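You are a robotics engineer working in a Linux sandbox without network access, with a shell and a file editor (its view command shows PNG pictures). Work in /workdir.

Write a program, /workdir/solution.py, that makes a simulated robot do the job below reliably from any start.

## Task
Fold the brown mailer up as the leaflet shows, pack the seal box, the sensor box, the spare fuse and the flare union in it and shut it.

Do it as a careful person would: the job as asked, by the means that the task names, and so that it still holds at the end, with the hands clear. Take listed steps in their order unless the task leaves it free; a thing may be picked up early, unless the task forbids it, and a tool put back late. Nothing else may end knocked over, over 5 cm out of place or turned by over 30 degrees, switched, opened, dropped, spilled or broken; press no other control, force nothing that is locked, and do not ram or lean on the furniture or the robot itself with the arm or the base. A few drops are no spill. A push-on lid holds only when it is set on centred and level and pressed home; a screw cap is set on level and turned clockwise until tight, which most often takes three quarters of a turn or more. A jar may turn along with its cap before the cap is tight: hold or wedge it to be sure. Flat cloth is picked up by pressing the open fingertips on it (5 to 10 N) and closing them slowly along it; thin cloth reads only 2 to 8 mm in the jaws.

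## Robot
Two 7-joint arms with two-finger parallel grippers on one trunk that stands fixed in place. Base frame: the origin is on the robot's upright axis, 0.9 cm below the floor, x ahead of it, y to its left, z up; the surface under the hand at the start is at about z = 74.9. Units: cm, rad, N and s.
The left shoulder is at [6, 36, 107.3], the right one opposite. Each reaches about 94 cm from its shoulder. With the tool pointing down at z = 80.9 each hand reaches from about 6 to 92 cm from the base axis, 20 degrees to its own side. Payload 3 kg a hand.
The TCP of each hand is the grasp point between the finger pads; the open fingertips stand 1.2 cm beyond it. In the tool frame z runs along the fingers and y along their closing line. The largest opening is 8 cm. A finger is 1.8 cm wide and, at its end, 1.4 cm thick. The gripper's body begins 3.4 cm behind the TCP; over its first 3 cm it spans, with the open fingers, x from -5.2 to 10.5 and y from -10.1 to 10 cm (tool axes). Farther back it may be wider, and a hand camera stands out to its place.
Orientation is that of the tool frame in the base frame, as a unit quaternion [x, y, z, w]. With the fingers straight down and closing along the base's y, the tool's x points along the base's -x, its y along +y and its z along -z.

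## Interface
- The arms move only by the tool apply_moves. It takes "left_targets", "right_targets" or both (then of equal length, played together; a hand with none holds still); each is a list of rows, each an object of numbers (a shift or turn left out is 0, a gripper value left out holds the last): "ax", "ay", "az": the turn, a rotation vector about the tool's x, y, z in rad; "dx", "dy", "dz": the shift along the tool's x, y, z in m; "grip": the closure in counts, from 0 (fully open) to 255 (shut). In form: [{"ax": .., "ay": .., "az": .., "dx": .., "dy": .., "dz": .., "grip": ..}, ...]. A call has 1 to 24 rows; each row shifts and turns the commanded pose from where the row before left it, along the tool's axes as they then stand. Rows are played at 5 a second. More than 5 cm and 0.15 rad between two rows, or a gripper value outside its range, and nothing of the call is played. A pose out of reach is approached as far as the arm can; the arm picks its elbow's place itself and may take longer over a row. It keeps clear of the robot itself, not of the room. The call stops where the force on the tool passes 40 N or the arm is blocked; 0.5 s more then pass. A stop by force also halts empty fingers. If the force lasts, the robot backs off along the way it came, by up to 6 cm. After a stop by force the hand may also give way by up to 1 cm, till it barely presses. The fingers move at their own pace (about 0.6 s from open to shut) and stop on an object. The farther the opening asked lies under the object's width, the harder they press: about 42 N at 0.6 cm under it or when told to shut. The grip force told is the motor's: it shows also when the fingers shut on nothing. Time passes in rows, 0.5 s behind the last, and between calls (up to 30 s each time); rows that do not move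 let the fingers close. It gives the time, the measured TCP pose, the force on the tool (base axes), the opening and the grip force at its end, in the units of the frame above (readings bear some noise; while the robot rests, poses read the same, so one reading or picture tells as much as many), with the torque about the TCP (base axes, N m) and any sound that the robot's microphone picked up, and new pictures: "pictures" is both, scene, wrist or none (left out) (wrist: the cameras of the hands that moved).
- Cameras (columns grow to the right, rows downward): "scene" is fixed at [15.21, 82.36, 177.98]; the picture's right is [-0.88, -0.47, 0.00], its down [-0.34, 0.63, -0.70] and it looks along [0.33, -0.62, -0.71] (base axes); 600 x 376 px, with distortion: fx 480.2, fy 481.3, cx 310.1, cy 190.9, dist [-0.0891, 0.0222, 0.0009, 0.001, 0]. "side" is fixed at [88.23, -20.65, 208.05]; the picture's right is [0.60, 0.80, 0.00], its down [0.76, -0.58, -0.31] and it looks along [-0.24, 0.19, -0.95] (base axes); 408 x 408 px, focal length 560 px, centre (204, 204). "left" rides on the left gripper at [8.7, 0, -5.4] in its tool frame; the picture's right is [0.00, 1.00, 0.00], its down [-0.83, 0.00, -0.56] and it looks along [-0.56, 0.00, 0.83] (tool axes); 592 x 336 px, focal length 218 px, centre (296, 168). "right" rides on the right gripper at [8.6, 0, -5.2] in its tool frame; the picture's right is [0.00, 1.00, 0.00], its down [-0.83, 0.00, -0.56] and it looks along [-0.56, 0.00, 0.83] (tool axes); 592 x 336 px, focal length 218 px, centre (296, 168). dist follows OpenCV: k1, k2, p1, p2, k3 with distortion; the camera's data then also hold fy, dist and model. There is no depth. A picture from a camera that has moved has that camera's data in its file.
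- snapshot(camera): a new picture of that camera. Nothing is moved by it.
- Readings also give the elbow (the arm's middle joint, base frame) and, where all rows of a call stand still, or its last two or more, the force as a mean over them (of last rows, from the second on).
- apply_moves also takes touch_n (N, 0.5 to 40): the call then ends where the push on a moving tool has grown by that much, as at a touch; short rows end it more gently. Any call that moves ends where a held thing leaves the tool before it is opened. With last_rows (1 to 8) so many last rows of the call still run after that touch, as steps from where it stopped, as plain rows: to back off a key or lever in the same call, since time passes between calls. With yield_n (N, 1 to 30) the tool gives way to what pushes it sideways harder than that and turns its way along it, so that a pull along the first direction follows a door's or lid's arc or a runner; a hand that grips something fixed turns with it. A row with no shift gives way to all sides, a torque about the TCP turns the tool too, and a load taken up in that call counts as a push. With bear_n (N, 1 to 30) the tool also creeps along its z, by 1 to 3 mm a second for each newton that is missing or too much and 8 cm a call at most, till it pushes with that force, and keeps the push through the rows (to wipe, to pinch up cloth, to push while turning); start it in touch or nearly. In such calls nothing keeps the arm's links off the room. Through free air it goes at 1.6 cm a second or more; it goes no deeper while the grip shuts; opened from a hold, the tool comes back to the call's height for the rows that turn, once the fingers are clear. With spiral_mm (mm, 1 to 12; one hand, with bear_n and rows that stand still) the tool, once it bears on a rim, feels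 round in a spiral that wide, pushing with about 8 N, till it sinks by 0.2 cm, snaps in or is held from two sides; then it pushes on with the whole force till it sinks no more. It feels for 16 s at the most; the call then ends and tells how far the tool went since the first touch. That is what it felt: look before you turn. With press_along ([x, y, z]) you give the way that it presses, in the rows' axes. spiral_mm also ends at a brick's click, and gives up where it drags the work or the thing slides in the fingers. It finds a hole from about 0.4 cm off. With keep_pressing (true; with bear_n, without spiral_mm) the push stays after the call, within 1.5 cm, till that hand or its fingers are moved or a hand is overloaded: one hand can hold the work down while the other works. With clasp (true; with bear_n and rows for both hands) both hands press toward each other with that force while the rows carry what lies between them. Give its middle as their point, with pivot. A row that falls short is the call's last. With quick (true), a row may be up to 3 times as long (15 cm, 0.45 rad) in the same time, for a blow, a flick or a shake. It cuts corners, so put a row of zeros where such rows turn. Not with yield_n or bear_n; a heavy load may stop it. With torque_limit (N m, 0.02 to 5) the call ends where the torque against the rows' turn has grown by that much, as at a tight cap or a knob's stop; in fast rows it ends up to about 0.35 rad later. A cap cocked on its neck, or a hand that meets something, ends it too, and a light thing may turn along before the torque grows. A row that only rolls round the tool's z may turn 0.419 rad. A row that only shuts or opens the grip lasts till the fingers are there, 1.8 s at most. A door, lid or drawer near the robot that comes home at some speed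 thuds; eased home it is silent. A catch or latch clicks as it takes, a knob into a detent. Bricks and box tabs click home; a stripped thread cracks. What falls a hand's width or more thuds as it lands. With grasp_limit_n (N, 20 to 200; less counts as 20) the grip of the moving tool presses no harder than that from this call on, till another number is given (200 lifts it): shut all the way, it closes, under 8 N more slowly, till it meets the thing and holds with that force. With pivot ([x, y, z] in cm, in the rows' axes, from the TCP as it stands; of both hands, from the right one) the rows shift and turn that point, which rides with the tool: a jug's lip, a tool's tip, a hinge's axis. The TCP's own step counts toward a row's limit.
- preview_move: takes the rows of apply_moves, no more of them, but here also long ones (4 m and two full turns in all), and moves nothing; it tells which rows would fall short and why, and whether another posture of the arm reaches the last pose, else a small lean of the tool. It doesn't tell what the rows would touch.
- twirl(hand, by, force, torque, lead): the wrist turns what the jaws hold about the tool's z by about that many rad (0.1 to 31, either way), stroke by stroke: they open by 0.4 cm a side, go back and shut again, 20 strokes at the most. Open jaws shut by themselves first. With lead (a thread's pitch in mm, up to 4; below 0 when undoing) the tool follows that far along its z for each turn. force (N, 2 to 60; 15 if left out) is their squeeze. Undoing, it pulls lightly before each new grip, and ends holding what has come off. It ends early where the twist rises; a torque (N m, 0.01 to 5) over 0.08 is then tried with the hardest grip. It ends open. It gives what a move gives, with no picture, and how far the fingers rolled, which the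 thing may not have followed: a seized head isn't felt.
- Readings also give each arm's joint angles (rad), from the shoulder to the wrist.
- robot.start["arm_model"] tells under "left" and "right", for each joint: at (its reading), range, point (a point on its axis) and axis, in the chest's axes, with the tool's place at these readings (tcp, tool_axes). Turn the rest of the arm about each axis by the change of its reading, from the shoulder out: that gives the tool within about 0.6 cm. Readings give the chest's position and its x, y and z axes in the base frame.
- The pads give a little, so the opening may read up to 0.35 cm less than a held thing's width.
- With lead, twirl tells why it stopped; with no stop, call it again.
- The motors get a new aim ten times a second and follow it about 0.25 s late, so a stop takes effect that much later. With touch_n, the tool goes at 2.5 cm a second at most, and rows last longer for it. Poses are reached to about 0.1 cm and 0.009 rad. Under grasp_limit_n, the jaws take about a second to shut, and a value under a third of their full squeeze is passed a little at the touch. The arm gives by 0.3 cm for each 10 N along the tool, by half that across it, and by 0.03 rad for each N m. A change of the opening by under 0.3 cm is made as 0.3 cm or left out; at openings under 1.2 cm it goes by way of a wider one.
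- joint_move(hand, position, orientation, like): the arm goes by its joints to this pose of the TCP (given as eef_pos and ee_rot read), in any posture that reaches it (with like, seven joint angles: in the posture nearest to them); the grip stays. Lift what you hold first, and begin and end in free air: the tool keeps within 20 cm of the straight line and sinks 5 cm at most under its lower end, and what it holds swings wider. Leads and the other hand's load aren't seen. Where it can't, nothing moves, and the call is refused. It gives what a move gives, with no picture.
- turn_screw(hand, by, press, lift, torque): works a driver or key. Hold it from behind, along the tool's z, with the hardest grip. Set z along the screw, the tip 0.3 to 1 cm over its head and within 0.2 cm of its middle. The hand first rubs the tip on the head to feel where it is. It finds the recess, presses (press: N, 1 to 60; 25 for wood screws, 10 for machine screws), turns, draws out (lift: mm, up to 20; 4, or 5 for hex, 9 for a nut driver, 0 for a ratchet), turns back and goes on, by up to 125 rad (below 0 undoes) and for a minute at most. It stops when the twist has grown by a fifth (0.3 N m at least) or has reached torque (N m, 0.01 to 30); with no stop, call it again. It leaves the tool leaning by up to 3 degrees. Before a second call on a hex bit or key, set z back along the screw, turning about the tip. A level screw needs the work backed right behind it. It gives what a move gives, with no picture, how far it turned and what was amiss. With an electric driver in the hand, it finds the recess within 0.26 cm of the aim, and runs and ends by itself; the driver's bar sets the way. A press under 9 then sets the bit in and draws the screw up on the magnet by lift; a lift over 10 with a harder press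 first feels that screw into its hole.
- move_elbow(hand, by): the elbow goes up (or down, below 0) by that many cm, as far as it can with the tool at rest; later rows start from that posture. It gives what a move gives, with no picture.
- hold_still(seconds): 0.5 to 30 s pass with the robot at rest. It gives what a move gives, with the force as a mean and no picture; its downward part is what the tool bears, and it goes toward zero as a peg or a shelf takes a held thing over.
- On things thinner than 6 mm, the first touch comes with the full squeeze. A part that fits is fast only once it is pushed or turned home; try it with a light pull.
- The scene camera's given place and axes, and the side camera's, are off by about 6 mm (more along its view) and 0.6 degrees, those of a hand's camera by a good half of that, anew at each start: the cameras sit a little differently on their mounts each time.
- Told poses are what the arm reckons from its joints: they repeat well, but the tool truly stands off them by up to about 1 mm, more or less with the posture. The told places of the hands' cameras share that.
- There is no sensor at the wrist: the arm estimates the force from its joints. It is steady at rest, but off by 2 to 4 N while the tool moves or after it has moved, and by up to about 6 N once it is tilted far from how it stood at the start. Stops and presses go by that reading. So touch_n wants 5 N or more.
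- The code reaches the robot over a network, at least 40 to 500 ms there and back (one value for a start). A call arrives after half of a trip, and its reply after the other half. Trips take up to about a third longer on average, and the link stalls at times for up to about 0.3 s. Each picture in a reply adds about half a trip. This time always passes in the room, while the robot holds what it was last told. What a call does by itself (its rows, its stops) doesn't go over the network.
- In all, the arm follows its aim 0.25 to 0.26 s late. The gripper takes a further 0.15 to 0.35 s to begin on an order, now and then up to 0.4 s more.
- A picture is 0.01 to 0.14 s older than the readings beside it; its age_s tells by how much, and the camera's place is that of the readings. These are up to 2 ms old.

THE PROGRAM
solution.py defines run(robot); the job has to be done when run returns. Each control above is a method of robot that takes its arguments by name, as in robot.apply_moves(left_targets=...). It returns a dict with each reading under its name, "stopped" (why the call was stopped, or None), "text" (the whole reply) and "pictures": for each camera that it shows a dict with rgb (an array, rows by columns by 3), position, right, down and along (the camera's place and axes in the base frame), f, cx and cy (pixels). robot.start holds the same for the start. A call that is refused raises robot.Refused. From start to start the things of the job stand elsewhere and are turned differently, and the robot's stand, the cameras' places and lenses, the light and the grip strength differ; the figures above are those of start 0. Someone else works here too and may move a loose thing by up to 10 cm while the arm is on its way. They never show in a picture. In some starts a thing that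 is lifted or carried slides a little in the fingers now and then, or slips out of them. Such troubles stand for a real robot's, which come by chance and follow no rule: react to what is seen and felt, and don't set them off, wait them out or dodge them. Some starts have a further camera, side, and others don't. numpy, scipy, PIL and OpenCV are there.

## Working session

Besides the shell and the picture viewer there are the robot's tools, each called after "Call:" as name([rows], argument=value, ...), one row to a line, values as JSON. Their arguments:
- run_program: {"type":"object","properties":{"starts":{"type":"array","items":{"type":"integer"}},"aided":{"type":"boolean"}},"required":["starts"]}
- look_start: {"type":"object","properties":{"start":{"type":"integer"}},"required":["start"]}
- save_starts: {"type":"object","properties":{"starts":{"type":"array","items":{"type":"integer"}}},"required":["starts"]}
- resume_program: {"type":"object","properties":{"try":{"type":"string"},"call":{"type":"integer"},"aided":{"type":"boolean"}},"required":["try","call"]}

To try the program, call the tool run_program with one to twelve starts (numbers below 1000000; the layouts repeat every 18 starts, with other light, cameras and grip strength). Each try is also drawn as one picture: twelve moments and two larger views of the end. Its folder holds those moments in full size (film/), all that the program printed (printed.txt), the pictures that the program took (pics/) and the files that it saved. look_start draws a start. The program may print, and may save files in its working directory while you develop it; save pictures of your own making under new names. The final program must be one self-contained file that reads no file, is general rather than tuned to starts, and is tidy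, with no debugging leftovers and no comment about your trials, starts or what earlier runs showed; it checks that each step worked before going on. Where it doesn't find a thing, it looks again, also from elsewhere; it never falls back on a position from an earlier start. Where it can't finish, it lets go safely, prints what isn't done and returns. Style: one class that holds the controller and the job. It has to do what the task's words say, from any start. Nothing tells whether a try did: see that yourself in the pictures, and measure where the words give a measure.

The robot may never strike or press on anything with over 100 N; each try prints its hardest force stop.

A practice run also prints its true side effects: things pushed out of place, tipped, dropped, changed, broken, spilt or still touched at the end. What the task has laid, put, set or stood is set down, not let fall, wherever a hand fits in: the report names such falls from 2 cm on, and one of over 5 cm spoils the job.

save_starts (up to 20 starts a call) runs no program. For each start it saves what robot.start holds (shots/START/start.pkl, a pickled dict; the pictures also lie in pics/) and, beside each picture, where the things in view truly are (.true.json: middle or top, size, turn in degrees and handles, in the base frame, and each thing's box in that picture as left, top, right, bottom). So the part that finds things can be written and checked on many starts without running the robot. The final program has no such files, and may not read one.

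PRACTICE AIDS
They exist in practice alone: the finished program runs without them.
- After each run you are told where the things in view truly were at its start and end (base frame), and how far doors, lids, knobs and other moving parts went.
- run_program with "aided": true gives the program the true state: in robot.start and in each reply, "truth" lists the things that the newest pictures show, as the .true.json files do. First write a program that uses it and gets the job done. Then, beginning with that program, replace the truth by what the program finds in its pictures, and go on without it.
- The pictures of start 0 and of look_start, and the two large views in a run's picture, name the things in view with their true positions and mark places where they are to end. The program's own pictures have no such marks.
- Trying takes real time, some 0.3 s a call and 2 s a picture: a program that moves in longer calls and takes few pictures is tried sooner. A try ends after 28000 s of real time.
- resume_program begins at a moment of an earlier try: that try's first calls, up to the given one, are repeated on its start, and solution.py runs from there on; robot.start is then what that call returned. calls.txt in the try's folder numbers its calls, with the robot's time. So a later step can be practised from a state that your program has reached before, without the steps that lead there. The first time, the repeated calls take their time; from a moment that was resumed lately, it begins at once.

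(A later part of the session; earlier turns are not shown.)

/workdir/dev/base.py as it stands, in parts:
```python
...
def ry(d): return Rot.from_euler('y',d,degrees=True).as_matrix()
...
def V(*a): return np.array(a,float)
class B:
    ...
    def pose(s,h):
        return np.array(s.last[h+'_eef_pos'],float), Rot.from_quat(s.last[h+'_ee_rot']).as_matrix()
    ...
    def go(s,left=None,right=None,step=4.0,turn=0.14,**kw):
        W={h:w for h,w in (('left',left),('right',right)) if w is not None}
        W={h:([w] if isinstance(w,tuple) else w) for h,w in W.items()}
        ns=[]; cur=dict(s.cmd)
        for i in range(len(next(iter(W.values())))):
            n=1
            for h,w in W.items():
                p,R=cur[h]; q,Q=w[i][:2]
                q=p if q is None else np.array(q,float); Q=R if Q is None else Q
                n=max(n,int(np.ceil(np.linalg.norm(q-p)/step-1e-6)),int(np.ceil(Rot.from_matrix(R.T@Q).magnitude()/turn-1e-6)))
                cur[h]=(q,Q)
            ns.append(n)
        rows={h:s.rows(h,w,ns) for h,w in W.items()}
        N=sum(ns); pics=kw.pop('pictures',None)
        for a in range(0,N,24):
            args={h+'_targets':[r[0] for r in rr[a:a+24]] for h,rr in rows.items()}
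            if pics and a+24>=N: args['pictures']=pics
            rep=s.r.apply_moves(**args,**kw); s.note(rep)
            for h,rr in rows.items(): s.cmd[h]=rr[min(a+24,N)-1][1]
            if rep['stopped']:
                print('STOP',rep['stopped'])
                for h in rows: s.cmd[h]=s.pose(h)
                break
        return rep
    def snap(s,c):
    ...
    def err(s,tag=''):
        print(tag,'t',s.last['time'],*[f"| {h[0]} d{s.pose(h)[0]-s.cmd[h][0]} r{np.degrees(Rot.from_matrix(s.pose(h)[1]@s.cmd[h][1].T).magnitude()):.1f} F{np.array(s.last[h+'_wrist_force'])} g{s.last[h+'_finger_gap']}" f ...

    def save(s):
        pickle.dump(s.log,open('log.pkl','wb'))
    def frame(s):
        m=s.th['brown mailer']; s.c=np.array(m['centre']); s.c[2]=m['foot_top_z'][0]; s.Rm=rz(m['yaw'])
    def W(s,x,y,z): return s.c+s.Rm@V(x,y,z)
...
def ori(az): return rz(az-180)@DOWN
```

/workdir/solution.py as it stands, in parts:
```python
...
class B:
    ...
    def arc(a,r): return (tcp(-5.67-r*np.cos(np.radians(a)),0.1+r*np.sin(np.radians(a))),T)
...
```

Call:
run_program(starts=[3], aided=true)

```text
start 3: the program ran to its end; ended at 76 s after 41 calls; force stops 1, the hardest at 40 N; side effects: kit mailer is still touched; picture: runs/007_start3/film.png
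truly, at the start (base frame, cm): brown mailer middle [54.8, 4.7, 74.9], turned -79.0 degrees; seal box middle [71.0, 32.1, 75.7], turned 94.0 degrees; brown mailer inside top [55.2, 4.8, 75.1], turned -79.0 degrees; sensor box middle [61.3, 31.8, 75.7], turned 139.0 degrees; spare fuse middle [48.9, -26.6, 76.0], turned 58.0 degrees; flare union middle [68.4, -32.4, 75.7], turned 119.0 degrees; brown mailer left wall top middle [51.8, 20.5, 74.9], turned to 0.0 degrees (shut 90.0, open 0.0); brown mailer right inner wall middle [58.3, -14.2, 74.9], turned to 0.0 degrees (shut 90.0, open 0.0); brown mailer left inner wall middle [51.2, 23.7, 74.9], turned to 0.0 degrees (shut 90.0, open 0.0); brown mailer left outer wall middle [52.4, 17.3, 74.9], turned to -0.0 degrees (shut 90.0, open 0.0); brown mailer right wall top middle [57.7, -11.1, 74.9], turned to 0.0 degrees (shut 90.0, open 0.0); brown mailer left front ear middle [44.2, 15.0, 74.9], turned to -0.0 degrees (shut 90.0, open 0.0); brown mailer right outer wall middle [57.1, -7.8, 74.9], turned to -0.0 degrees (shut 90.0, open 0.0); brown mailer right front ear middle [48.7, -8.6, 74.9], turned to -0.0 degrees (shut 90.0, open 0.0); brown mailer left back ear middle [60.9, 18.1, 74.9], turned to 0.0 degrees (shut 90.0, open 0.0); brown mailer right back ear middle [65.3, -5.5, 74.9], turned to 0.0 degrees (shut 90.0, open 0.0)
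truly, at the end (base frame, cm): brown mailer middle [55.7, 5.0, 74.9], turned -77.0 degrees; seal box middle [71.0, 32.1, 75.7], turned 94.0 degrees; brown mailer inside top [56.1, 5.1, 75.1], turned -77.0 degrees; sensor box middle [61.3, 31.8, 75.7], turned 139.0 degrees; spare fuse middle [48.9, -26.6, 76.0], turned 58.0 degrees; flare union middle [68.4, -32.4, 75.7], turned 119.0 degrees; brown mailer front wall middle [47.3, 3.1, 74.9], turned to 0.2 degrees (shut 90.0, open 0.0); brown mailer left outer wall middle [52.9, 17.5, 74.9], turned to 0.0 degrees (shut 90.0, open 0.0); brown mailer right front ear middle [50.1, -8.5, 74.9], turned to 0.0 degrees (shut 90.0, open 0.0); brown mailer left front ear middle [44.8, 14.9, 74.9], turned to -0.0 degrees (shut 90.0, open 0.0); brown mailer back wall middle [64.1, 6.9, 74.9], turned to -0.0 degrees (shut 90.0, open 0.0); brown mailer left wall top middle [52.2, 20.7, 74.9], turned to -0.0 degrees (shut 90.0, open 0.0); brown mailer left back ear middle [61.4, 18.5, 74.9], turned to 0.0 degrees (shut 90.0, open 0.0); brown mailer right outer wall middle [58.5, -7.5, 74.9], turned to 0.0 degrees (shut 90.0, open 0.0); brown mailer left inner wall middle [51.5, 23.9, 74.9], turned to -0.0 degrees (shut 90.0, open 0.0); brown mailer right wall top middle [59.2, -10.7, 74.9], turned to -0.0 degrees (shut 90.0, open 0.0)
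truly, parts that move: brown mailer left wall top turns from 90 (shut) to 0 (open) degrees: 0 at the start, 0 to 0 on the way, -0 at the end; brown mailer right inner wall turns from 90 (shut) to 0 (open) degrees: 0 at the start, 0 to 0 on the way, 0 at the end; brown mailer left inner wall turns from 90 (shut) to 0 (open) degrees: 0 at the start, 0 to 0 on the way, -0 at the end; brown mailer left outer wall turns from 90 (shut) to 0 (open) degrees: -0 at the start, -0 to -0 on the way, 0 at the end; brown mailer right wall top turns from 90 (shut) to 0 (open) degrees: 0 at the start, 0 to 0 on the way, -0 at the end; brown mailer left front ear turns from 90 (shut) to 0 (open) degrees: -0 at the start, -0 to -0 on the way, -0 at the end; brown mailer right outer wall turns from 90 (shut) to 0 (open) degrees: -0 at the start, -0 to -0 on the way, 0 at the end; brown mailer right front ear turns from 90 (shut) to 0 (open) degrees: -0 at the start, -0 to -0 on the way, 0 at the end
hold t 6.5 | l d[0.03 0.02 0.88] r0.2 F[-6.6  2.5 24.8] g8.0 | r d[-0.07  0.01  0.02] r0.1 F[ 0.5  0.2 -1. ] g8.0
low F [-2.02  0.09 -1.2 ] L [-3.17 -5.29 23.4 ] STOP stopped in row 8 (left hand): the force on the tool passed its limit at 40 N (the readings are from after the stop); the commanded pose is now the measured one
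push F [-0.91  0.58 -1.8 ] L [-1.04 -0.61  2.4 ] 0 [55.4, 5.0, 74.9] -78.0 0 bw=-0 fw=0 lbe=0 lfe=0 liw=-0 low=0 lwt=-0 rfe=0 row=0 rwt=-0
up F [-0.51 -0.   -1.3 ] L [-0.64 -1.2   3.1 ] 10 [55.6, 5.0, 74.9] -77.0 0 bw=-0 fw=0 lbe=0 lfe=0 liw=-0 low=0 lwt=-0 rfe=0 row=0 rwt=0
up F [-1.63 -0.5  -1.3 ] L [-0.74 -0.67  1.8 ] 20 [55.6, 5.0, 74.9] -77.0 0 bw=-0 fw=0 lbe=0 lfe=0 liw=-0 low=0 lwt=-0 rfe=0 row=0 rwt=0
up F [-0.76 -0.77 -0.8 ] L [-0.64 -0.69  2.3 ] 30 [55.6, 5.0, 74.9] -77.0 0 bw=-0 fw=0 lbe=0 lfe=0 liw=-0 low=0 lwt=-0 rfe=0 row=0 rwt=0
up F [-0.8  -1.48 -1.2 ] L [-0.76 -0.77  1.3 ] 45 [55.6, 5.0, 74.9] -77.0 0 bw=-0 fw=0 lbe=0 lfe=0 liw=-0 low=0 lwt=-0 rfe=0 row=0 rwt=0
rel [55.6, 5.0, 74.9] -77.0 0 bw=-0 fw=0 lbe=0 lfe=0 liw=-0 low=0 lwt=-0 rfe=0 row=0 rwt=-0
up F [-0.49 -0.41 -1.4 ] L [-1.74 -0.58  1.8 ] 60 [55.6, 5.0, 74.9] -77.0 0 bw=-0 fw=0 lbe=0 lfe=0 liw=-0 low=0 lwt=-0 rfe=0 row=0 rwt=-0
rel [55.6, 5.0, 74.9] -77.0 0 bw=-0 fw=0 lbe=0 lfe=0 liw=-0 low=0 lwt=-0 rfe=0 row=0 rwt=-0
up F [-0.56 -0.81 -1.6 ] L [-1.72 -0.99  1.9 ] 90 [55.6, 5.0, 74.9] -77.0 0 bw=-0 fw=0 lbe=0 lfe=0 liw=-0 low=0 lwt=-0 rfe=0 row=0 rwt=-0
rel [55.6, 5.0, 74.9] -77.0 0 bw=-0 fw=0 lbe=0 lfe=0 liw=-0 low=0 lwt=-0 rfe=0 row=0 rwt=-0
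up F [-0.79  0.15 -0.7 ] L [-1.87 -1.78  2.1 ] 110 [55.6, 5.0, 74.9] -77.0 0 bw=-0 fw=0 lbe=0 lfe=0 liw=-0 low=0 lwt=-0 rfe=0 row=0 rwt=-0
rel [55.7, 5.0, 74.9] -77.0 0 bw=-0 fw=0 lbe=0 lfe=0 liw=-0 low=0 lwt=-0 rfe=0 row=0 rwt=-0
up F [-0.22 -0.06 -1.4 ] L [-1.67 -0.19  3.5 ] 130 [55.7, 5.0, 74.9] -77.0 0 bw=-0 fw=0 lbe=0 lfe=0 liw=-0 low=0 lwt=-0 rbe=0 rfe=0 row=0
rel [55.7, 5.0, 74.9] -77.0 0 bw=-0 fw=0 lbe=0 lfe=0 liw=-0 low=0 lwt=-0 rfe=0 row=0 rwt=-0
up F [0.02 0.1  0.  ] L [-2.26  0.44  2.4 ] 150 [55.7, 5.0, 74.9] -77.0 0 bw=-0 fw=0 lbe=0 lfe=0 low=0 lwt=-0 rbe=0 rfe=0 row=0 rwt=-0
rel [55.7, 5.0, 74.9] -77.0 0 bw=-0 fw=0 lbe=0 lfe=0 liw=-0 low=0 lwt=-0 rfe=0 row=0 rwt=-0
20s [55.7, 5.0, 74.9] -77.0 0 bw=-0 fw=0 lbe=0 lfe=-0 liw=-0 low=0 lwt=-0 rfe=0 row=0 rwt=-0
```

```bash
cd /workdir; sed -i "s/                for h in rows: s.cmd\[h\]=s.pose(h)\n                break/XX/" dev/base.py; python3 - <<'EOF'
s=open('dev/base.py').read()
s=s.replace("""                for h in rows: s.cmd[h]=s.pose(h)
                break""","""                for h in rows: s.cmd[h]=s.pose(h)
                if 'touch_n' not in kw: raise SystemError('stopped')
                break""")
open('dev/base.py','w').write(s)
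EOF
cat > dev/e2.py <<'EOF'
def run(robot):
    b=B(robot); b.frame()
    try: job(b)
    except SystemError: pass
    finally: b.save()
def job(b):
    def F(tag): print(tag,'F',b.Rm.T@np.array(b.last['right_wrist_force']),end=' ')
    def A(tag,*names):
        rep=b.r.snapshot(camera='right'); b.log.append(rep)
        print(tag,{t['name'][13:]:t['now'] for t in rep['truth'] if t['name'][13:] in names})
    RL=b.Rm@ori(180)
    T2=b.Rm@ry(2)@ori(-90)
    def tcp2(x,y,z,R=T2):
        sgn=np.sign((b.Rm.T@R)[0,1])
        return b.W(x,y,z)-R@V(0,4*sgn,1.2)
    b.go(left=(b.W(-14,0,6),RL,8),right=(tcp2(16,8,5),T2,8))
    b.go(left=(b.W(-14,0,1.8),RL,8),step=2); 
    b.go(left=(b.W(-14,0,0.85),RL,8),step=.2); b.err('hold')
    def arc2(a,r,t=2,x0=9.5,y=7.5):
        R=b.Rm@ry(t)@ori(-90)
        return (tcp2(x0+r*np.cos(np.radians(a)),y,0.12+r*np.sin(np.radians(a)),R),R)
    b.go(right=(tcp2(15.7,7.5,0.8),T2),step=2)
    b.go(right=(tcp2(15.7,7.5,0.12),T2),step=.3); F('low')
    for x in (14.9,14.7,14.5,14.3,14.1):
        b.go(right=(tcp2(x,7.5,0.12),T2),step=.3); F(x)
        if (b.Rm.T@np.array(b.last['right_wrist_force']))[0]>4: break
    r=x-9.5
    b.go(right=[arc2(a,r) for a in range(3,46,3)]); F('up'); A(45,'right back ear')
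    b.go(right=[arc2(45,7),arc2(10,7)]); A('rel','right back ear')
    R=b.Rm@ori(0)
    def arc3(a,r): return (b.W(9.5+r*np.cos(np.radians(a)),8.3,0.3+r*np.sin(np.radians(a)))-R@V(-.9,0,1.2),R,0)
    b.go(right=[arc3(50,10),arc3(10,7)]); b.go(right=[arc3(3,7),arc3(5,4.3)],step=1)
    a0=10
    for a1 in (60,90,110,130,150,170):
        b.go(right=[arc3(a,4.3) for a in range(a0,a1+1,10)]); F('up'); A(a1,'right back ear')
        a0=max(10,a1-80)
        b.go(right=[arc3(a,4.3) for a in range(a1,a0-1,-10)]); A('rel','right back ear')
    b.r.hold_still(seconds=20); A('20s','right back ear')
EOF
cat dev/base.py dev/e2.py > solution.py
```

```text
(no output)
```

Call:
run_program(starts=[3], aided=true)

```text
start 3: the program ran to its end; ended at 78 s after 40 calls; force stops 0; side effects: kit mailer left side is still touched; picture: runs/008_start3/film.png
truly, at the start (base frame, cm): brown mailer middle [54.8, 4.7, 74.9], turned -79.0 degrees; seal box middle [71.0, 32.1, 75.7], turned 94.0 degrees; brown mailer inside top [55.2, 4.8, 75.1], turned -79.0 degrees; sensor box middle [61.3, 31.8, 75.7], turned 139.0 degrees; spare fuse middle [48.9, -26.6, 76.0], turned 58.0 degrees; flare union middle [68.4, -32.4, 75.7], turned 119.0 degrees; brown mailer left wall top middle [51.8, 20.5, 74.9], turned to 0.0 degrees (shut 90.0, open 0.0); brown mailer right inner wall middle [58.3, -14.2, 74.9], turned to 0.0 degrees (shut 90.0, open 0.0); brown mailer left inner wall middle [51.2, 23.7, 74.9], turned to 0.0 degrees (shut 90.0, open 0.0); brown mailer left outer wall middle [52.4, 17.3, 74.9], turned to -0.0 degrees (shut 90.0, open 0.0); brown mailer right wall top middle [57.7, -11.1, 74.9], turned to 0.0 degrees (shut 90.0, open 0.0); brown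 mailer left front ear middle [44.2, 15.0, 74.9], turned to -0.0 degrees (shut 90.0, open 0.0); brown mailer right outer wall middle [57.1, -7.8, 74.9], turned to -0.0 degrees (shut 90.0, open 0.0); brown mailer right front ear middle [48.7, -8.6, 74.9], turned to -0.0 degrees (shut 90.0, open 0.0); brown mailer left back ear middle [60.9, 18.1, 74.9], turned to 0.0 degrees (shut 90.0, open 0.0); brown mailer right back ear middle [65.3, -5.5, 74.9], turned to 0.0 degrees (shut 90.0, open 0.0)
truly, at the end (base frame, cm): brown mailer middle [55.4, 5.0, 74.9], turned -77.0 degrees; seal box middle [71.0, 32.1, 75.7], turned 94.0 degrees; brown mailer inside top [55.8, 5.1, 75.1], turned -77.0 degrees; sensor box middle [61.3, 31.8, 75.7], turned 139.0 degrees; spare fuse middle [48.9, -26.6, 76.0], turned 58.0 degrees; flare union middle [68.4, -32.4, 75.7], turned 119.0 degrees; brown mailer left outer wall middle [52.6, 17.5, 74.9], turned to -0.0 degrees (shut 90.0, open 0.0); brown mailer left wall top middle [51.8, 20.7, 74.9], turned to 0.2 degrees (shut 90.0, open 0.0); brown mailer left inner wall middle [51.1, 23.9, 74.9], turned to -0.0 degrees (shut 90.0, open 0.0); brown mailer right back ear middle [66.3, -4.8, 75.2], turned to 7.3 degrees (shut 90.0, open 0.0); brown mailer left front ear middle [44.5, 14.9, 74.9], turned to 0.0 degrees (shut 90.0, open 0.0); brown mailer left back ear middle [61.0, 18.6, 74.9], turned to 0.0 degrees (shut 90.0, open 0.0); brown mailer right outer wall middle [58.2, -7.5, 74.9], turned to 0.0 degrees (shut 90.0, open 0.0); brown mailer right wall top middle [58.9, -10.7, 74.9], turned to -0.0 degrees (shut 90.0, open 0.0); brown mailer right lid wing middle [74.5, -1.8, 74.9], turned to 0.0 degrees (shut 90.0, open 0.0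); brown mailer back wall middle [63.8, 6.9, 74.9], turned to -0.0 degrees (shut 90.0, open 0.0)
truly, parts that move: brown mailer left wall top turns from 90 (shut) to 0 (open) degrees: 0 at the start, 0 to 0.2 on the way, 0.2 at the end; brown mailer right inner wall turns from 90 (shut) to 0 (open) degrees: 0 at the start, 0 to 0 on the way, -0 at the end; brown mailer left inner wall turns from 90 (shut) to 0 (open) degrees: 0 at the start, 0 to 0 on the way, -0 at the end; brown mailer left outer wall turns from 90 (shut) to 0 (open) degrees: -0 at the start, -0 to -0 on the way, -0 at the end; brown mailer right wall top turns from 90 (shut) to 0 (open) degrees: 0 at the start, 0 to 0 on the way, -0 at the end; brown mailer left front ear turns from 90 (shut) to 0 (open) degrees: -0 at the start, -0 to -0 on the way, 0 at the end; brown mailer right outer wall turns from 90 (shut) to 0 (open) degrees: -0 at the start, -0 to -0 on the way, 0 at the end; brown mailer right front ear turns from 90 (shut) to 0 (open) degrees: -0 at the start, -0 to -0 on the way, -0 at the end
hold t 5.7 | l d[ 0.01 -0.    0.65] r0.2 F[-6.2  2.6 20.2] g8.0 | r d[-0.07  0.03  0.04] r0.2 F[ 0.   0.8 -0.8] g8.0
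low F [-1.25 -0.67  0.  ] 14.9 F [-0.45  0.29 -0.2 ] 14.7 F [3.49 0.14 0.1 ] 14.5 F [ 5.51  0.56 -0.2 ] up F [-1.39 -0.34 -0.8 ] 45 {'right back ear': 4.8}
rel {'right back ear': 4.8}
up F [-0.45  0.29 -1.4 ] 60 {'right back ear': 7.3}
rel {'right back ear': 7.3}
up F [-0.08 -0.39 -1.6 ] 90 {'right back ear': 7.3}
rel {'right back ear': 7.3}
up F [-0.67 -0.28 -1.  ] 110 {'right back ear': 7.3}
rel {'right back ear': 7.3}
up F [ 0.1  -0.02 -0.8 ] 130 {'right back ear': 7.3}
rel {'right back ear': 7.3}
up F [-1.12  0.52 -1.  ] 150 {'right back ear': 7.3}
rel {'right back ear': 7.3}
up F [-0.71  0.04 -0.5 ] 170 {'right back ear': 7.3}
rel {'right back ear': 7.3}
20s {'right back ear': 7.3}
```

```bash
cd /workdir; cat > dev/e2.py <<'EOF'
def run(robot):
    b=B(robot); b.frame()
    try: job(b)
    except SystemError: pass
    finally: b.save()
def job(b):
    def F(tag): print(tag,'F',b.Rm.T@np.array(b.last['right_wrist_force']),end=' ')
    def A(tag):
        d={}
        for c in ('right','left','side'):
            rep=b.r.snapshot(camera=c); b.log.append(rep)
            d.update({t['name'][19:]:t['now'] for t in rep['truth'] if t['name'][13:] in ('right outer wall','right wall top','right inner wall')})
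            m=[t for t in rep['truth'] if t['name']=='brown mailer']
            if len(d)==3: break
        print(tag,sorted(d.items()),m and (m[0]['centre'],m[0]['yaw'],m[0]['tilt']))
    RL=b.Rm@ori(180)
    T2=b.Rm@ry(2)@ori(-90)
    def tcp2(x,z,R=T2):
        sgn=np.sign((b.Rm.T@R)[0,1])
        return b.W(x,0,z)-R@V(0,4*sgn,1.2)
    def arc2(a,r,t=2):
        R=b.Rm@ry(t)@ori(-90)
        return (tcp2(9.85+r*np.cos(np.radians(a)),0.12+r*np.sin(np.radians(a)),R),R)
    b.go(left=(b.W(-8.5,0,6),RL,8),right=(tcp2(23,5),T2,8))
    b.go(left=(b.W(-8.5,0,1.8),RL,8),right=(tcp2(23,.8),T2,8),step=2); 
    b.go(left=(b.W(-8.5,0,0.95),RL,8),step=.2); b.err('hold')
    b.go(right=(tcp2(23,0.12),T2),step=.3); F('low')
    b.go(right=(tcp2(21.6,0.12),T2),step=.3); F('push')
    b.go(right=[arc2(a,11.75) for a in (1,2,4,6,8,10,12)]); F('up'); A(12)
    b.go(right=[arc2(a,r,t) for a,r,t in ((15,11.6,10),(18,11.4,20),(20,11.1,30),(22,10.8,35))]); F('up'); A(22)
    b.go(right=[arc2(a,r,t) for a,r,t in ((22,12,35),(20,15,35))]); A('rel')
    R=b.Rm@ori(0)
    def arc3(a,r): return (b.W(9.85+r*np.cos(np.radians(a)),0,0.3+r*np.sin(np.radians(a)))-R@V(-.9,0,1.2),R,3)
    b.go(right=[arc3(15,15)]); b.go(right=[arc3(1,13),arc3(1,11),arc3(4,10.3)],step=1)
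    a0=10
    for a1 in (60,90,110,130,145):
        b.go(right=[arc3(a,10) for a in range(a0,a1+1,5)]); F('up'); A(a1)
        a0=max(10,a1-70)
        b.go(right=[arc3(a,10) for a in range(a1,a0-1,-10)]); A('rel')
    b.r.hold_still(seconds=20); A('20s')
EOF
cat dev/base.py dev/e2.py > solution.py
```

```text
(no output)
```

Call:
run_program(starts=[3], aided=true)

```text
start 3: the program ran to its end; ended at 78 s after 41 calls; force stops 0; side effects: kit mailer is still touched; picture: runs/009_start3/film.png
truly, at the start (base frame, cm): brown mailer middle [54.8, 4.7, 74.9], turned -79.0 degrees; seal box middle [71.0, 32.1, 75.7], turned 94.0 degrees; brown mailer inside top [55.2, 4.8, 75.1], turned -79.0 degrees; sensor box middle [61.3, 31.8, 75.7], turned 139.0 degrees; spare fuse middle [48.9, -26.6, 76.0], turned 58.0 degrees; flare union middle [68.4, -32.4, 75.7], turned 119.0 degrees; brown mailer left wall top middle [51.8, 20.5, 74.9], turned to 0.0 degrees (shut 90.0, open 0.0); brown mailer right inner wall middle [58.3, -14.2, 74.9], turned to 0.0 degrees (shut 90.0, open 0.0); brown mailer left inner wall middle [51.2, 23.7, 74.9], turned to 0.0 degrees (shut 90.0, open 0.0); brown mailer left outer wall middle [52.4, 17.3, 74.9], turned to -0.0 degrees (shut 90.0, open 0.0); brown mailer right wall top middle [57.7, -11.1, 74.9], turned to 0.0 degrees (shut 90.0, open 0.0); brown mailer left front ear middle [44.2, 15.0, 74.9], turned to -0.0 degrees (shut 90.0, open 0.0); brown mailer right outer wall middle [57.1, -7.8, 74.9], turned to -0.0 degrees (shut 90.0, open 0.0); brown mailer right front ear middle [48.7, -8.6, 74.9], turned to -0.0 degrees (shut 90.0, open 0.0); brown mailer left back ear middle [60.9, 18.1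, 74.9], turned to 0.0 degrees (shut 90.0, open 0.0); brown mailer right back ear middle [65.3, -5.5, 74.9], turned to 0.0 degrees (shut 90.0, open 0.0)
truly, at the end (base frame, cm): brown mailer middle [54.8, 4.8, 74.9], turned -79.0 degrees; seal box middle [71.0, 32.1, 75.7], turned 94.0 degrees; brown mailer inside top [55.2, 4.9, 75.1], turned -79.0 degrees; sensor box middle [61.3, 31.8, 75.7], turned 139.0 degrees; spare fuse middle [48.9, -26.6, 76.0], turned 58.0 degrees; flare union middle [68.4, -32.4, 75.7], turned 119.0 degrees; brown mailer left outer wall middle [52.5, 17.4, 74.9], turned to 0.0 degrees (shut 90.0, open 0.0); brown mailer left wall top middle [51.9, 20.6, 74.9], turned to -0.0 degrees (shut 90.0, open 0.0); brown mailer left back ear middle [61.0, 18.1, 74.9], turned to 0.0 degrees (shut 90.0, open 0.0); brown mailer left front ear middle [44.3, 15.0, 74.9], turned to 0.0 degrees (shut 90.0, open 0.0); brown mailer left inner wall middle [51.3, 23.8, 74.9], turned to 0.0 degrees (shut 90.0, open 0.0); brown mailer right outer wall middle [57.2, -7.8, 75.0], turned to 0.7 degrees (shut 90.0, open 0.0); brown mailer right wall top middle [57.8, -11.0, 75.0], turned to -0.4 degrees (shut 90.0, open 0.0); brown mailer back wall middle [63.3, 6.4, 74.9], turned to -0.0 degrees (shut 90.0, open 0.0); brown mailer front wall middle [46.4, 3.2, 74.9], turned to 0.0 degrees (shut 90.0, open 0.0); brown mailer right inner wall middle [58.4, -14.2, 75.0], turned to -0.3 degrees (shut 90.0, open 0.0)
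truly, parts that move: brown mailer left wall top turns from 90 (shut) to 0 (open) degrees: 0 at the start, 0 to 0 on the way, -0 at the end; brown mailer right inner wall turns from 90 (shut) to 0 (open) degrees: 0 at the start, -0.3 to 9 on the way, -0.3 at the end; brown mailer left inner wall turns from 90 (shut) to 0 (open) degrees: 0 at the start, 0 to 0 on the way, 0 at the end; brown mailer left outer wall turns from 90 (shut) to 0 (open) degrees: -0 at the start, -0 to -0 on the way, 0 at the end; brown mailer right wall top turns from 90 (shut) to 0 (open) degrees: 0 at the start, -0.4 to 9.3 on the way, -0.4 at the end; brown mailer left front ear turns from 90 (shut) to 0 (open) degrees: -0 at the start, -0 to -0 on the way, 0 at the end; brown mailer right outer wall turns from 90 (shut) to 0 (open) degrees: -0 at the start, -0 to 2.9 on the way, 0.7 at the end; brown mailer right front ear turns from 90 (shut) to 0 (open) degrees: -0 at the start, -0 to -0 on the way, 0 at the end
hold t 5.7 | l d[0.03 0.01 0.57] r0.5 F[-5.3  3.4 17.6] g8.0 | r d[-0.09  0.    0.08] r0.2 F[-0.3  1.5 -0.3] g8.0
low F [-0.11 -0.59 -0.2 ] push F [ 7.63  0.45 -1.1 ] up F [ 5.43  0.17 -1.2 ] 12 [('inner wall', 9.0), ('outer wall', 2.9), ('wall top', 9.3)] ([54.8, 4.8, 74.9], -79.0, 0)
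up F [-0.92 -0.02 -2.2 ] 22 [('inner wall', -0.3), ('outer wall', 0.7), ('wall top', -0.4)] ([54.8, 4.8, 74.9], -79.0, 0)
rel [('inner wall', -0.3), ('outer wall', 0.7), ('wall top', -0.4)] ([54.8, 4.8, 74.9], -79.0, 0)
up F [ 0.26 -0.76 -1.1 ] 60 [('inner wall', -0.3), ('outer wall', 0.7), ('wall top', -0.4)] ([54.8, 4.8, 74.9], -79.0, 0)
rel [('inner wall', -0.3), ('outer wall', 0.7), ('wall top', -0.4)] ([54.8, 4.8, 74.9], -79.0, 0)
up F [-0.28  0.67 -1.9 ] 90 [('inner wall', -0.3), ('outer wall', 0.7), ('wall top', -0.4)] ([54.8, 4.8, 74.9], -79.0, 0)
rel [('inner wall', -0.3), ('outer wall', 0.7), ('wall top', -0.4)] ([54.8, 4.8, 74.9], -79.0, 0)
up F [-0.43 -0.12 -1.  ] 110 [('outer wall', 0.7), ('wall top', -0.4)] ([54.8, 4.8, 74.9], -79.0, 0)
rel [('inner wall', -0.3), ('outer wall', 0.7), ('wall top', -0.4)] ([54.8, 4.8, 74.9], -79.0, 0)
up F [ 0.16 -0.74 -0.5 ] 130 [('outer wall', 0.7)] ([54.8, 4.8, 74.9], -79.0, 0)
rel [('inner wall', -0.3), ('outer wall', 0.7), ('wall top', -0.4)] ([54.8, 4.8, 74.9], -79.0, 0)
up F [-0.71  0.04 -0.6 ] 145 [('outer wall', 0.7)] ([54.8, 4.8, 74.9], -79.0, 0)
rel [('inner wall', -0.3), ('outer wall', 0.7), ('wall top', -0.4)] ([54.8, 4.8, 74.9], -79.0, 0)
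20s [('inner wall', -0.3), ('outer wall', 0.7), ('wall top', -0.4)] ([54.8, 4.8, 74.9], -79.0, 0)
```

```bash
cd /workdir; python3 - <<'EOF'
s=open('dev/e2.py').read()
a=s.index("    b.go(right=(tcp2(21.6"); c=s.index("    R=b.Rm@ori(0)")
s=s[:a]+'''    def arc(a,r): return (tcp2(16.07+r*np.cos(np.radians(a)),0.1+r*np.sin(np.radians(a))),T2)
    b.go(right=arc(0,5.25),step=.3); F('push')
    b.go(right=[arc(a,5.25) for a in range(4,25,4)]); F('up'); A(24)
    b.go(right=[arc(a,5.25) for a in range(28,45,4)]); F('up'); A(44)
    b.go(right=[arc(a,5.25) for a in range(48,61,4)]); F('up'); A(60)
    b.go(right=[arc(60,7.5),arc(30,9)]); 
    if A('rel')['inner wall']<3: return
'''+s[c:]
s=s.replace("m[0]['tilt']))\n","m[0]['tilt'])); return d\n")
open('dev/e2.py','w').write(s)
EOF
cat dev/base.py dev/e2.py > solution.py
```

```text
(no output)
```

Call:
run_program(starts=[3], aided=true)

```text
start 3: the program ran to its end; ended at 22 s after 15 calls; force stops 1, the hardest at 40 N; side effects: none; picture: runs/010_start3/film.png
truly, at the start (base frame, cm): brown mailer middle [54.8, 4.7, 74.9], turned -79.0 degrees; seal box middle [71.0, 32.1, 75.7], turned 94.0 degrees; brown mailer inside top [55.2, 4.8, 75.1], turned -79.0 degrees; sensor box middle [61.3, 31.8, 75.7], turned 139.0 degrees; spare fuse middle [48.9, -26.6, 76.0], turned 58.0 degrees; flare union middle [68.4, -32.4, 75.7], turned 119.0 degrees; brown mailer left wall top middle [51.8, 20.5, 74.9], turned to 0.0 degrees (shut 90.0, open 0.0); brown mailer right inner wall middle [58.3, -14.2, 74.9], turned to 0.0 degrees (shut 90.0, open 0.0); brown mailer left inner wall middle [51.2, 23.7, 74.9], turned to 0.0 degrees (shut 90.0, open 0.0); brown mailer left outer wall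 middle [52.4, 17.3, 74.9], turned to -0.0 degrees (shut 90.0, open 0.0); brown mailer right wall top middle [57.7, -11.1, 74.9], turned to 0.0 degrees (shut 90.0, open 0.0); brown mailer left front ear middle [44.2, 15.0, 74.9], turned to -0.0 degrees (shut 90.0, open 0.0); brown mailer right outer wall middle [57.1, -7.8, 74.9], turned to -0.0 degrees (shut 90.0, open 0.0); brown mailer right front ear middle [48.7, -8.6, 74.9], turned to -0.0 degrees (shut 90.0, open 0.0); brown mailer left back ear middle [60.9, 18.1, 74.9], turned to 0.0 degrees (shut 90.0, open 0.0); brown mailer right back ear middle [65.3, -5.5, 74.9], turned to 0.0 degrees (shut 90.0, open 0.0)
truly, at the end (base frame, cm): brown mailer middle [54.7, 6.3, 74.9], turned -79.0 degrees; seal box middle [71.0, 32.1, 75.7], turned 94.0 degrees; brown mailer inside top [55.0, 6.4, 75.1], turned -79.0 degrees; sensor box middle [61.3, 31.8, 75.7], turned 139.0 degrees; spare fuse middle [48.9, -26.6, 76.0], turned 58.0 degrees; flare union middle [68.4, -32.4, 75.7], turned 119.0 degrees; brown mailer right inner wall middle [58.2, -12.7, 75.3], turned to 7.4 degrees (shut 90.0, open 0.0); brown mailer left outer wall middle [52.3, 18.9, 74.9], turned to 0.0 degrees (shut 90.0, open 0.0); brown mailer right wall top middle [57.6, -9.5, 74.9], turned to 0.4 degrees (shut 90.0, open 0.0); brown mailer left wall top middle [51.7, 22.1, 74.9], turned to -0.0 degrees (shut 90.0, open 0.0); brown mailer left front ear middle [44.1, 16.5, 74.9], turned to 0.0 degrees (shut 90.0, open 0.0); brown mailer left back ear middle [60.7, 19.6, 74.9], turned to 0.0 degrees (shut 90.0, open 0.0); brown mailer right outer wall middle [57.0, -6.3, 74.9], turned to 0.0 degrees (shut 90.0, open 0.0); brown mailer front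 wall middle [46.2, 4.7, 74.9], turned to 0.1 degrees (shut 90.0, open 0.0); brown mailer back wall middle [63.1, 7.9, 74.9], turned to 0.0 degrees (shut 90.0, open 0.0); brown mailer left inner wall middle [51.1, 25.3, 74.9], turned to 0.0 degrees (shut 90.0, open 0.0)
truly, parts that move: brown mailer left wall top turns from 90 (shut) to 0 (open) degrees: 0 at the start, 0 to 0 on the way, -0 at the end; brown mailer right inner wall turns from 90 (shut) to 0 (open) degrees: 0 at the start, 0 to 11.3 on the way, 7.4 at the end; brown mailer left inner wall turns from 90 (shut) to 0 (open) degrees: 0 at the start, 0 to 0 on the way, 0 at the end; brown mailer left outer wall turns from 90 (shut) to 0 (open) degrees: -0 at the start, -0 to -0 on the way, 0 at the end; brown mailer right wall top turns from 90 (shut) to 0 (open) degrees: 0 at the start, -1.4 to 10.5 on the way, 0.4 at the end; brown mailer left front ear turns from 90 (shut) to 0 (open) degrees: -0 at the start, -0 to -0 on the way, 0 at the end; brown mailer right outer wall turns from 90 (shut) to 0 (open) degrees: -0 at the start, -0 to 0.1 on the way, 0 at the end; brown mailer right front ear turns from 90 (shut) to 0 (open) degrees: -0 at the start, -0 to -0 on the way, 0 at the end
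hold t 5.7 | l d[0.03 0.01 0.57] r0.5 F[-5.3  3.4 17.6] g8.0 | r d[-0.09  0.    0.08] r0.2 F[-0.3  1.5 -0.3] g8.0
low F [-0.11 -0.59 -0.2 ] push F [10.18  0.47 -1.2 ] up F [10.22  0.15  0.2 ] 24 [('inner wall', 11.3), ('outer wall', -0.0), ('wall top', 10.5)] ([54.8, 5.1, 74.9], -79.0, 0)
up F [-0.98  0.19 -1.7 ] 44 [('inner wall', 4.5), ('outer wall', 0.1), ('wall top', -1.4)] ([54.8, 5.0, 74.9], -79.0, 0)
up F [-1.33 -0.56 -0.8 ] 60 [('inner wall', 4.5), ('outer wall', 0.1), ('wall top', -1.4)] ([54.8, 5.0, 74.9], -79.0, 0)
rel [('inner wall', 4.5), ('outer wall', 0.1), ('wall top', -1.4)] ([54.8, 5.0, 74.9], -79.0, 0)
STOP stopped in row 7 (left hand): the force on the tool passed its limit at 40 N (the readings are from after the stop); the commanded pose is now the measured one
```

```bash
cd /workdir; python3 - <<'EOF'
s=open('dev/e2.py').read()
a=s.index("    b.go(right=[arc(a,5.25) for a in range(4,25"); c=s.index("    R=b.Rm@ori(0)")
s=s[:a]+'''    b.go(right=[arc(a,5.25) for a in range(4,45,4)]+[arc(45,7),arc(20,7)]); A('first')
    b.go(right=arc(0,6.5),step=.5)
    b.go(right=arc(0,5.2),step=.3); F('push')
    b.go(right=[arc(a,5.15) for a in range(4,25,4)]); F('up'); A(24)
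    b.go(right=[arc(a,5.1) for a in range(28,61,4)]); F('up'); A(60)
    b.go(right=[arc(45,6),arc(30,7),arc(30,9)]); 
    if A('rel')['inner wall']<8: return
'''+s[c:]
open('dev/e2.py','w').write(s)
EOF
cat dev/base.py dev/e2.py > solution.py
```

```text
(no output)
```

Call:
run_program(starts=[3], aided=true)

```text
start 3: the program ran to its end; ended at 28 s after 17 calls; force stops 1, the hardest at 63 N; side effects: none; picture: runs/011_start3/film.png
truly, at the start (base frame, cm): brown mailer middle [54.8, 4.7, 74.9], turned -79.0 degrees; seal box middle [71.0, 32.1, 75.7], turned 94.0 degrees; brown mailer inside top [55.2, 4.8, 75.1], turned -79.0 degrees; sensor box middle [61.3, 31.8, 75.7], turned 139.0 degrees; spare fuse middle [48.9, -26.6, 76.0], turned 58.0 degrees; flare union middle [68.4, -32.4, 75.7], turned 119.0 degrees; brown mailer left wall top middle [51.8, 20.5, 74.9], turned to 0.0 degrees (shut 90.0, open 0.0); brown mailer right inner wall middle [58.3, -14.2, 74.9], turned to 0.0 degrees (shut 90.0, open 0.0); brown mailer left inner wall middle [51.2, 23.7, 74.9], turned to 0.0 degrees (shut 90.0, open 0.0); brown mailer left outer wall middle [52.4, 17.3, 74.9], turned to -0.0 degrees (shut 90.0, open 0.0); brown mailer right wall top middle [57.7, -11.1, 74.9], turned to 0.0 degrees (shut 90.0, open 0.0); brown mailer left front ear middle [44.2, 15.0, 74.9], turned to -0.0 degrees (shut 90.0, open 0.0); brown mailer right outer wall middle [57.1, -7.8, 74.9], turned to -0.0 degrees (shut 90.0, open 0.0); brown mailer right front ear middle [48.7, -8.6, 74.9], turned to -0.0 degrees (shut 90.0, open 0.0); brown mailer left back ear middle [60.9, 18.1, 74.9], turned to 0.0 degrees (shut 90.0, open 0.0); brown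 mailer right back ear middle [65.3, -5.5, 74.9], turned to 0.0 degrees (shut 90.0, open 0.0)
truly, at the end (base frame, cm): brown mailer middle [54.6, 6.3, 74.9], turned -80.0 degrees; seal box middle [71.0, 32.1, 75.7], turned 94.0 degrees; brown mailer inside top [55.0, 6.4, 75.1], turned -80.0 degrees; sensor box middle [61.3, 31.8, 75.7], turned 139.0 degrees; spare fuse middle [48.9, -26.6, 76.0], turned 58.0 degrees; flare union middle [68.4, -32.4, 75.7], turned 119.0 degrees; brown mailer right inner wall middle [58.1, -12.5, 76.1], turned to 22.9 degrees (shut 90.0, open 0.0); brown mailer left outer wall middle [52.3, 18.9, 74.9], turned to 0.1 degrees (shut 90.0, open 0.0); brown mailer right wall top middle [57.5, -9.5, 74.9], turned to 0.6 degrees (shut 90.0, open 0.0); brown mailer left wall top middle [51.7, 22.1, 74.9], turned to -0.0 degrees (shut 90.0, open 0.0); brown mailer left front ear middle [44.1, 16.5, 75.0], turned to 0.1 degrees (shut 90.0, open 0.0); brown mailer left back ear middle [60.7, 19.6, 74.9], turned to 0.1 degrees (shut 90.0, open 0.0); brown mailer right outer wall middle [56.9, -6.3, 74.9], turned to 0.1 degrees (shut 90.0, open 0.0); brown mailer front wall middle [46.2, 4.7, 75.0], turned to 0.4 degrees (shut 90.0, open 0.0); brown mailer back wall middle [63.1, 7.9, 74.9], turned to 0.0 degrees (shut 90.0, open 0.0); brown mailer left inner wall middle [51.1, 25.3, 74.9], turned to -0.0 degrees (shut 90.0, open 0.0)
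truly, parts that move: brown mailer left wall top turns from 90 (shut) to 0 (open) degrees: 0 at the start, 0 to 0 on the way, -0 at the end; brown mailer right inner wall turns from 90 (shut) to 0 (open) degrees: 0 at the start, 0 to 50.8 on the way, 22.9 at the end; brown mailer left inner wall turns from 90 (shut) to 0 (open) degrees: 0 at the start, 0 to 0 on the way, -0 at the end; brown mailer left outer wall turns from 90 (shut) to 0 (open) degrees: -0 at the start, -0 to 0.1 on the way, 0.1 at the end; brown mailer right wall top turns from 90 (shut) to 0 (open) degrees: 0 at the start, -1.4 to 12.8 on the way, 0.6 at the end; brown mailer left front ear turns from 90 (shut) to 0 (open) degrees: -0 at the start, -0 to 0.1 on the way, 0.1 at the end; brown mailer right outer wall turns from 90 (shut) to 0 (open) degrees: -0 at the start, -0 to 0.5 on the way, 0.1 at the end; brown mailer right front ear turns from 90 (shut) to 0 (open) degrees: -0 at the start, -0 to -0 on the way, 0 at the end
hold t 5.7 | l d[0.03 0.01 0.57] r0.5 F[-5.3  3.4 17.6] g8.0 | r d[-0.09  0.    0.08] r0.2 F[-0.3  1.5 -0.3] g8.0
low F [-0.11 -0.59 -0.2 ] push F [10.18  0.47 -1.2 ] first [('inner wall', 3.7), ('outer wall', 0.1), ('wall top', -1.4)] ([54.8, 5.0, 74.9], -79.0, 0)
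push F [10.4  -0.49  0.  ] up F [ 9.48 -1.54  2.  ] 24 [('inner wall', 16.6), ('outer wall', -0.0), ('wall top', 8.3)] ([54.8, 5.1, 74.9], -79.0, 0)
up F [2.13 0.5  0.3 ] 60 [('inner wall', 50.8), ('outer wall', 0.5), ('wall top', 12.6)] ([54.8, 5.2, 74.9], -79.0, 0)
rel [('inner wall', 22.7), ('outer wall', 0.0), ('wall top', 0.7)] ([54.8, 5.1, 74.9], -79.0, 0)
STOP stopped in row 7 (left hand): the force on the tool passed its limit at 63 N (the readings are from after the stop); the commanded pose is now the measured one
```

```bash
cd /workdir; python3 - <<'EOF'
s=open('dev/e2.py').read()
a=s.index("    b.go(right=[arc(a,5.15) for a in range(4,25")
s=s[:a]+'''    b.go(right=[arc(a,5.15) for a in range(4,61,4)]+[arc(a,5.0) for a in range(65,106,5)]); F('up'); A(105)
    b.go(right=[arc(80,5.5),arc(60,6),arc(40,7),arc(40,9)]); A('rel')
    R=b.Rm@ori(0)
    def arc3(a,r): return (b.W(16.2+r*np.cos(np.radians(a)),0,0.4+r*np.sin(np.radians(a)))-R@V(-.9,0,1.2),R,3)
    b.go(right=[arc3(60,10)]); b.go(right=[arc3(30,8),arc3(35,5.5)],step=1)
    a0=40
    for a1 in (130,150,165,175):
        b.go(right=[arc3(a,5) for a in range(a0,a1+1,5)]); F('up'); A(a1)
        a0=max(10,a1-95)
        b.go(right=[arc3(a,5) for a in range(a1,a0-1,-10)]); A('rel')
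    b.r.hold_still(seconds=20); A('20s')
    b.go(right=[arc3(70,8),arc3(100,8),arc3(150,8),arc3(150,5)])
    def arc4(a,r): return (b.W(16.2+r*np.cos(np.radians(a)),0,0.4+r*np.sin(np.radians(a)))-R@V(.9,0,1.2),R,3)
    for a1 in (70,50,30):
        b.go(right=[arc4(a,5) for a in range(130,a1-1,-10)]); F('up'); A(a1)
        b.go(right=[arc4(a,5) for a in range(a1,131,10)]); A('rel')
'''
open('dev/e2.py','w').write(s)
EOF
cat dev/base.py dev/e2.py > solution.py
```

```text
(no output)
```

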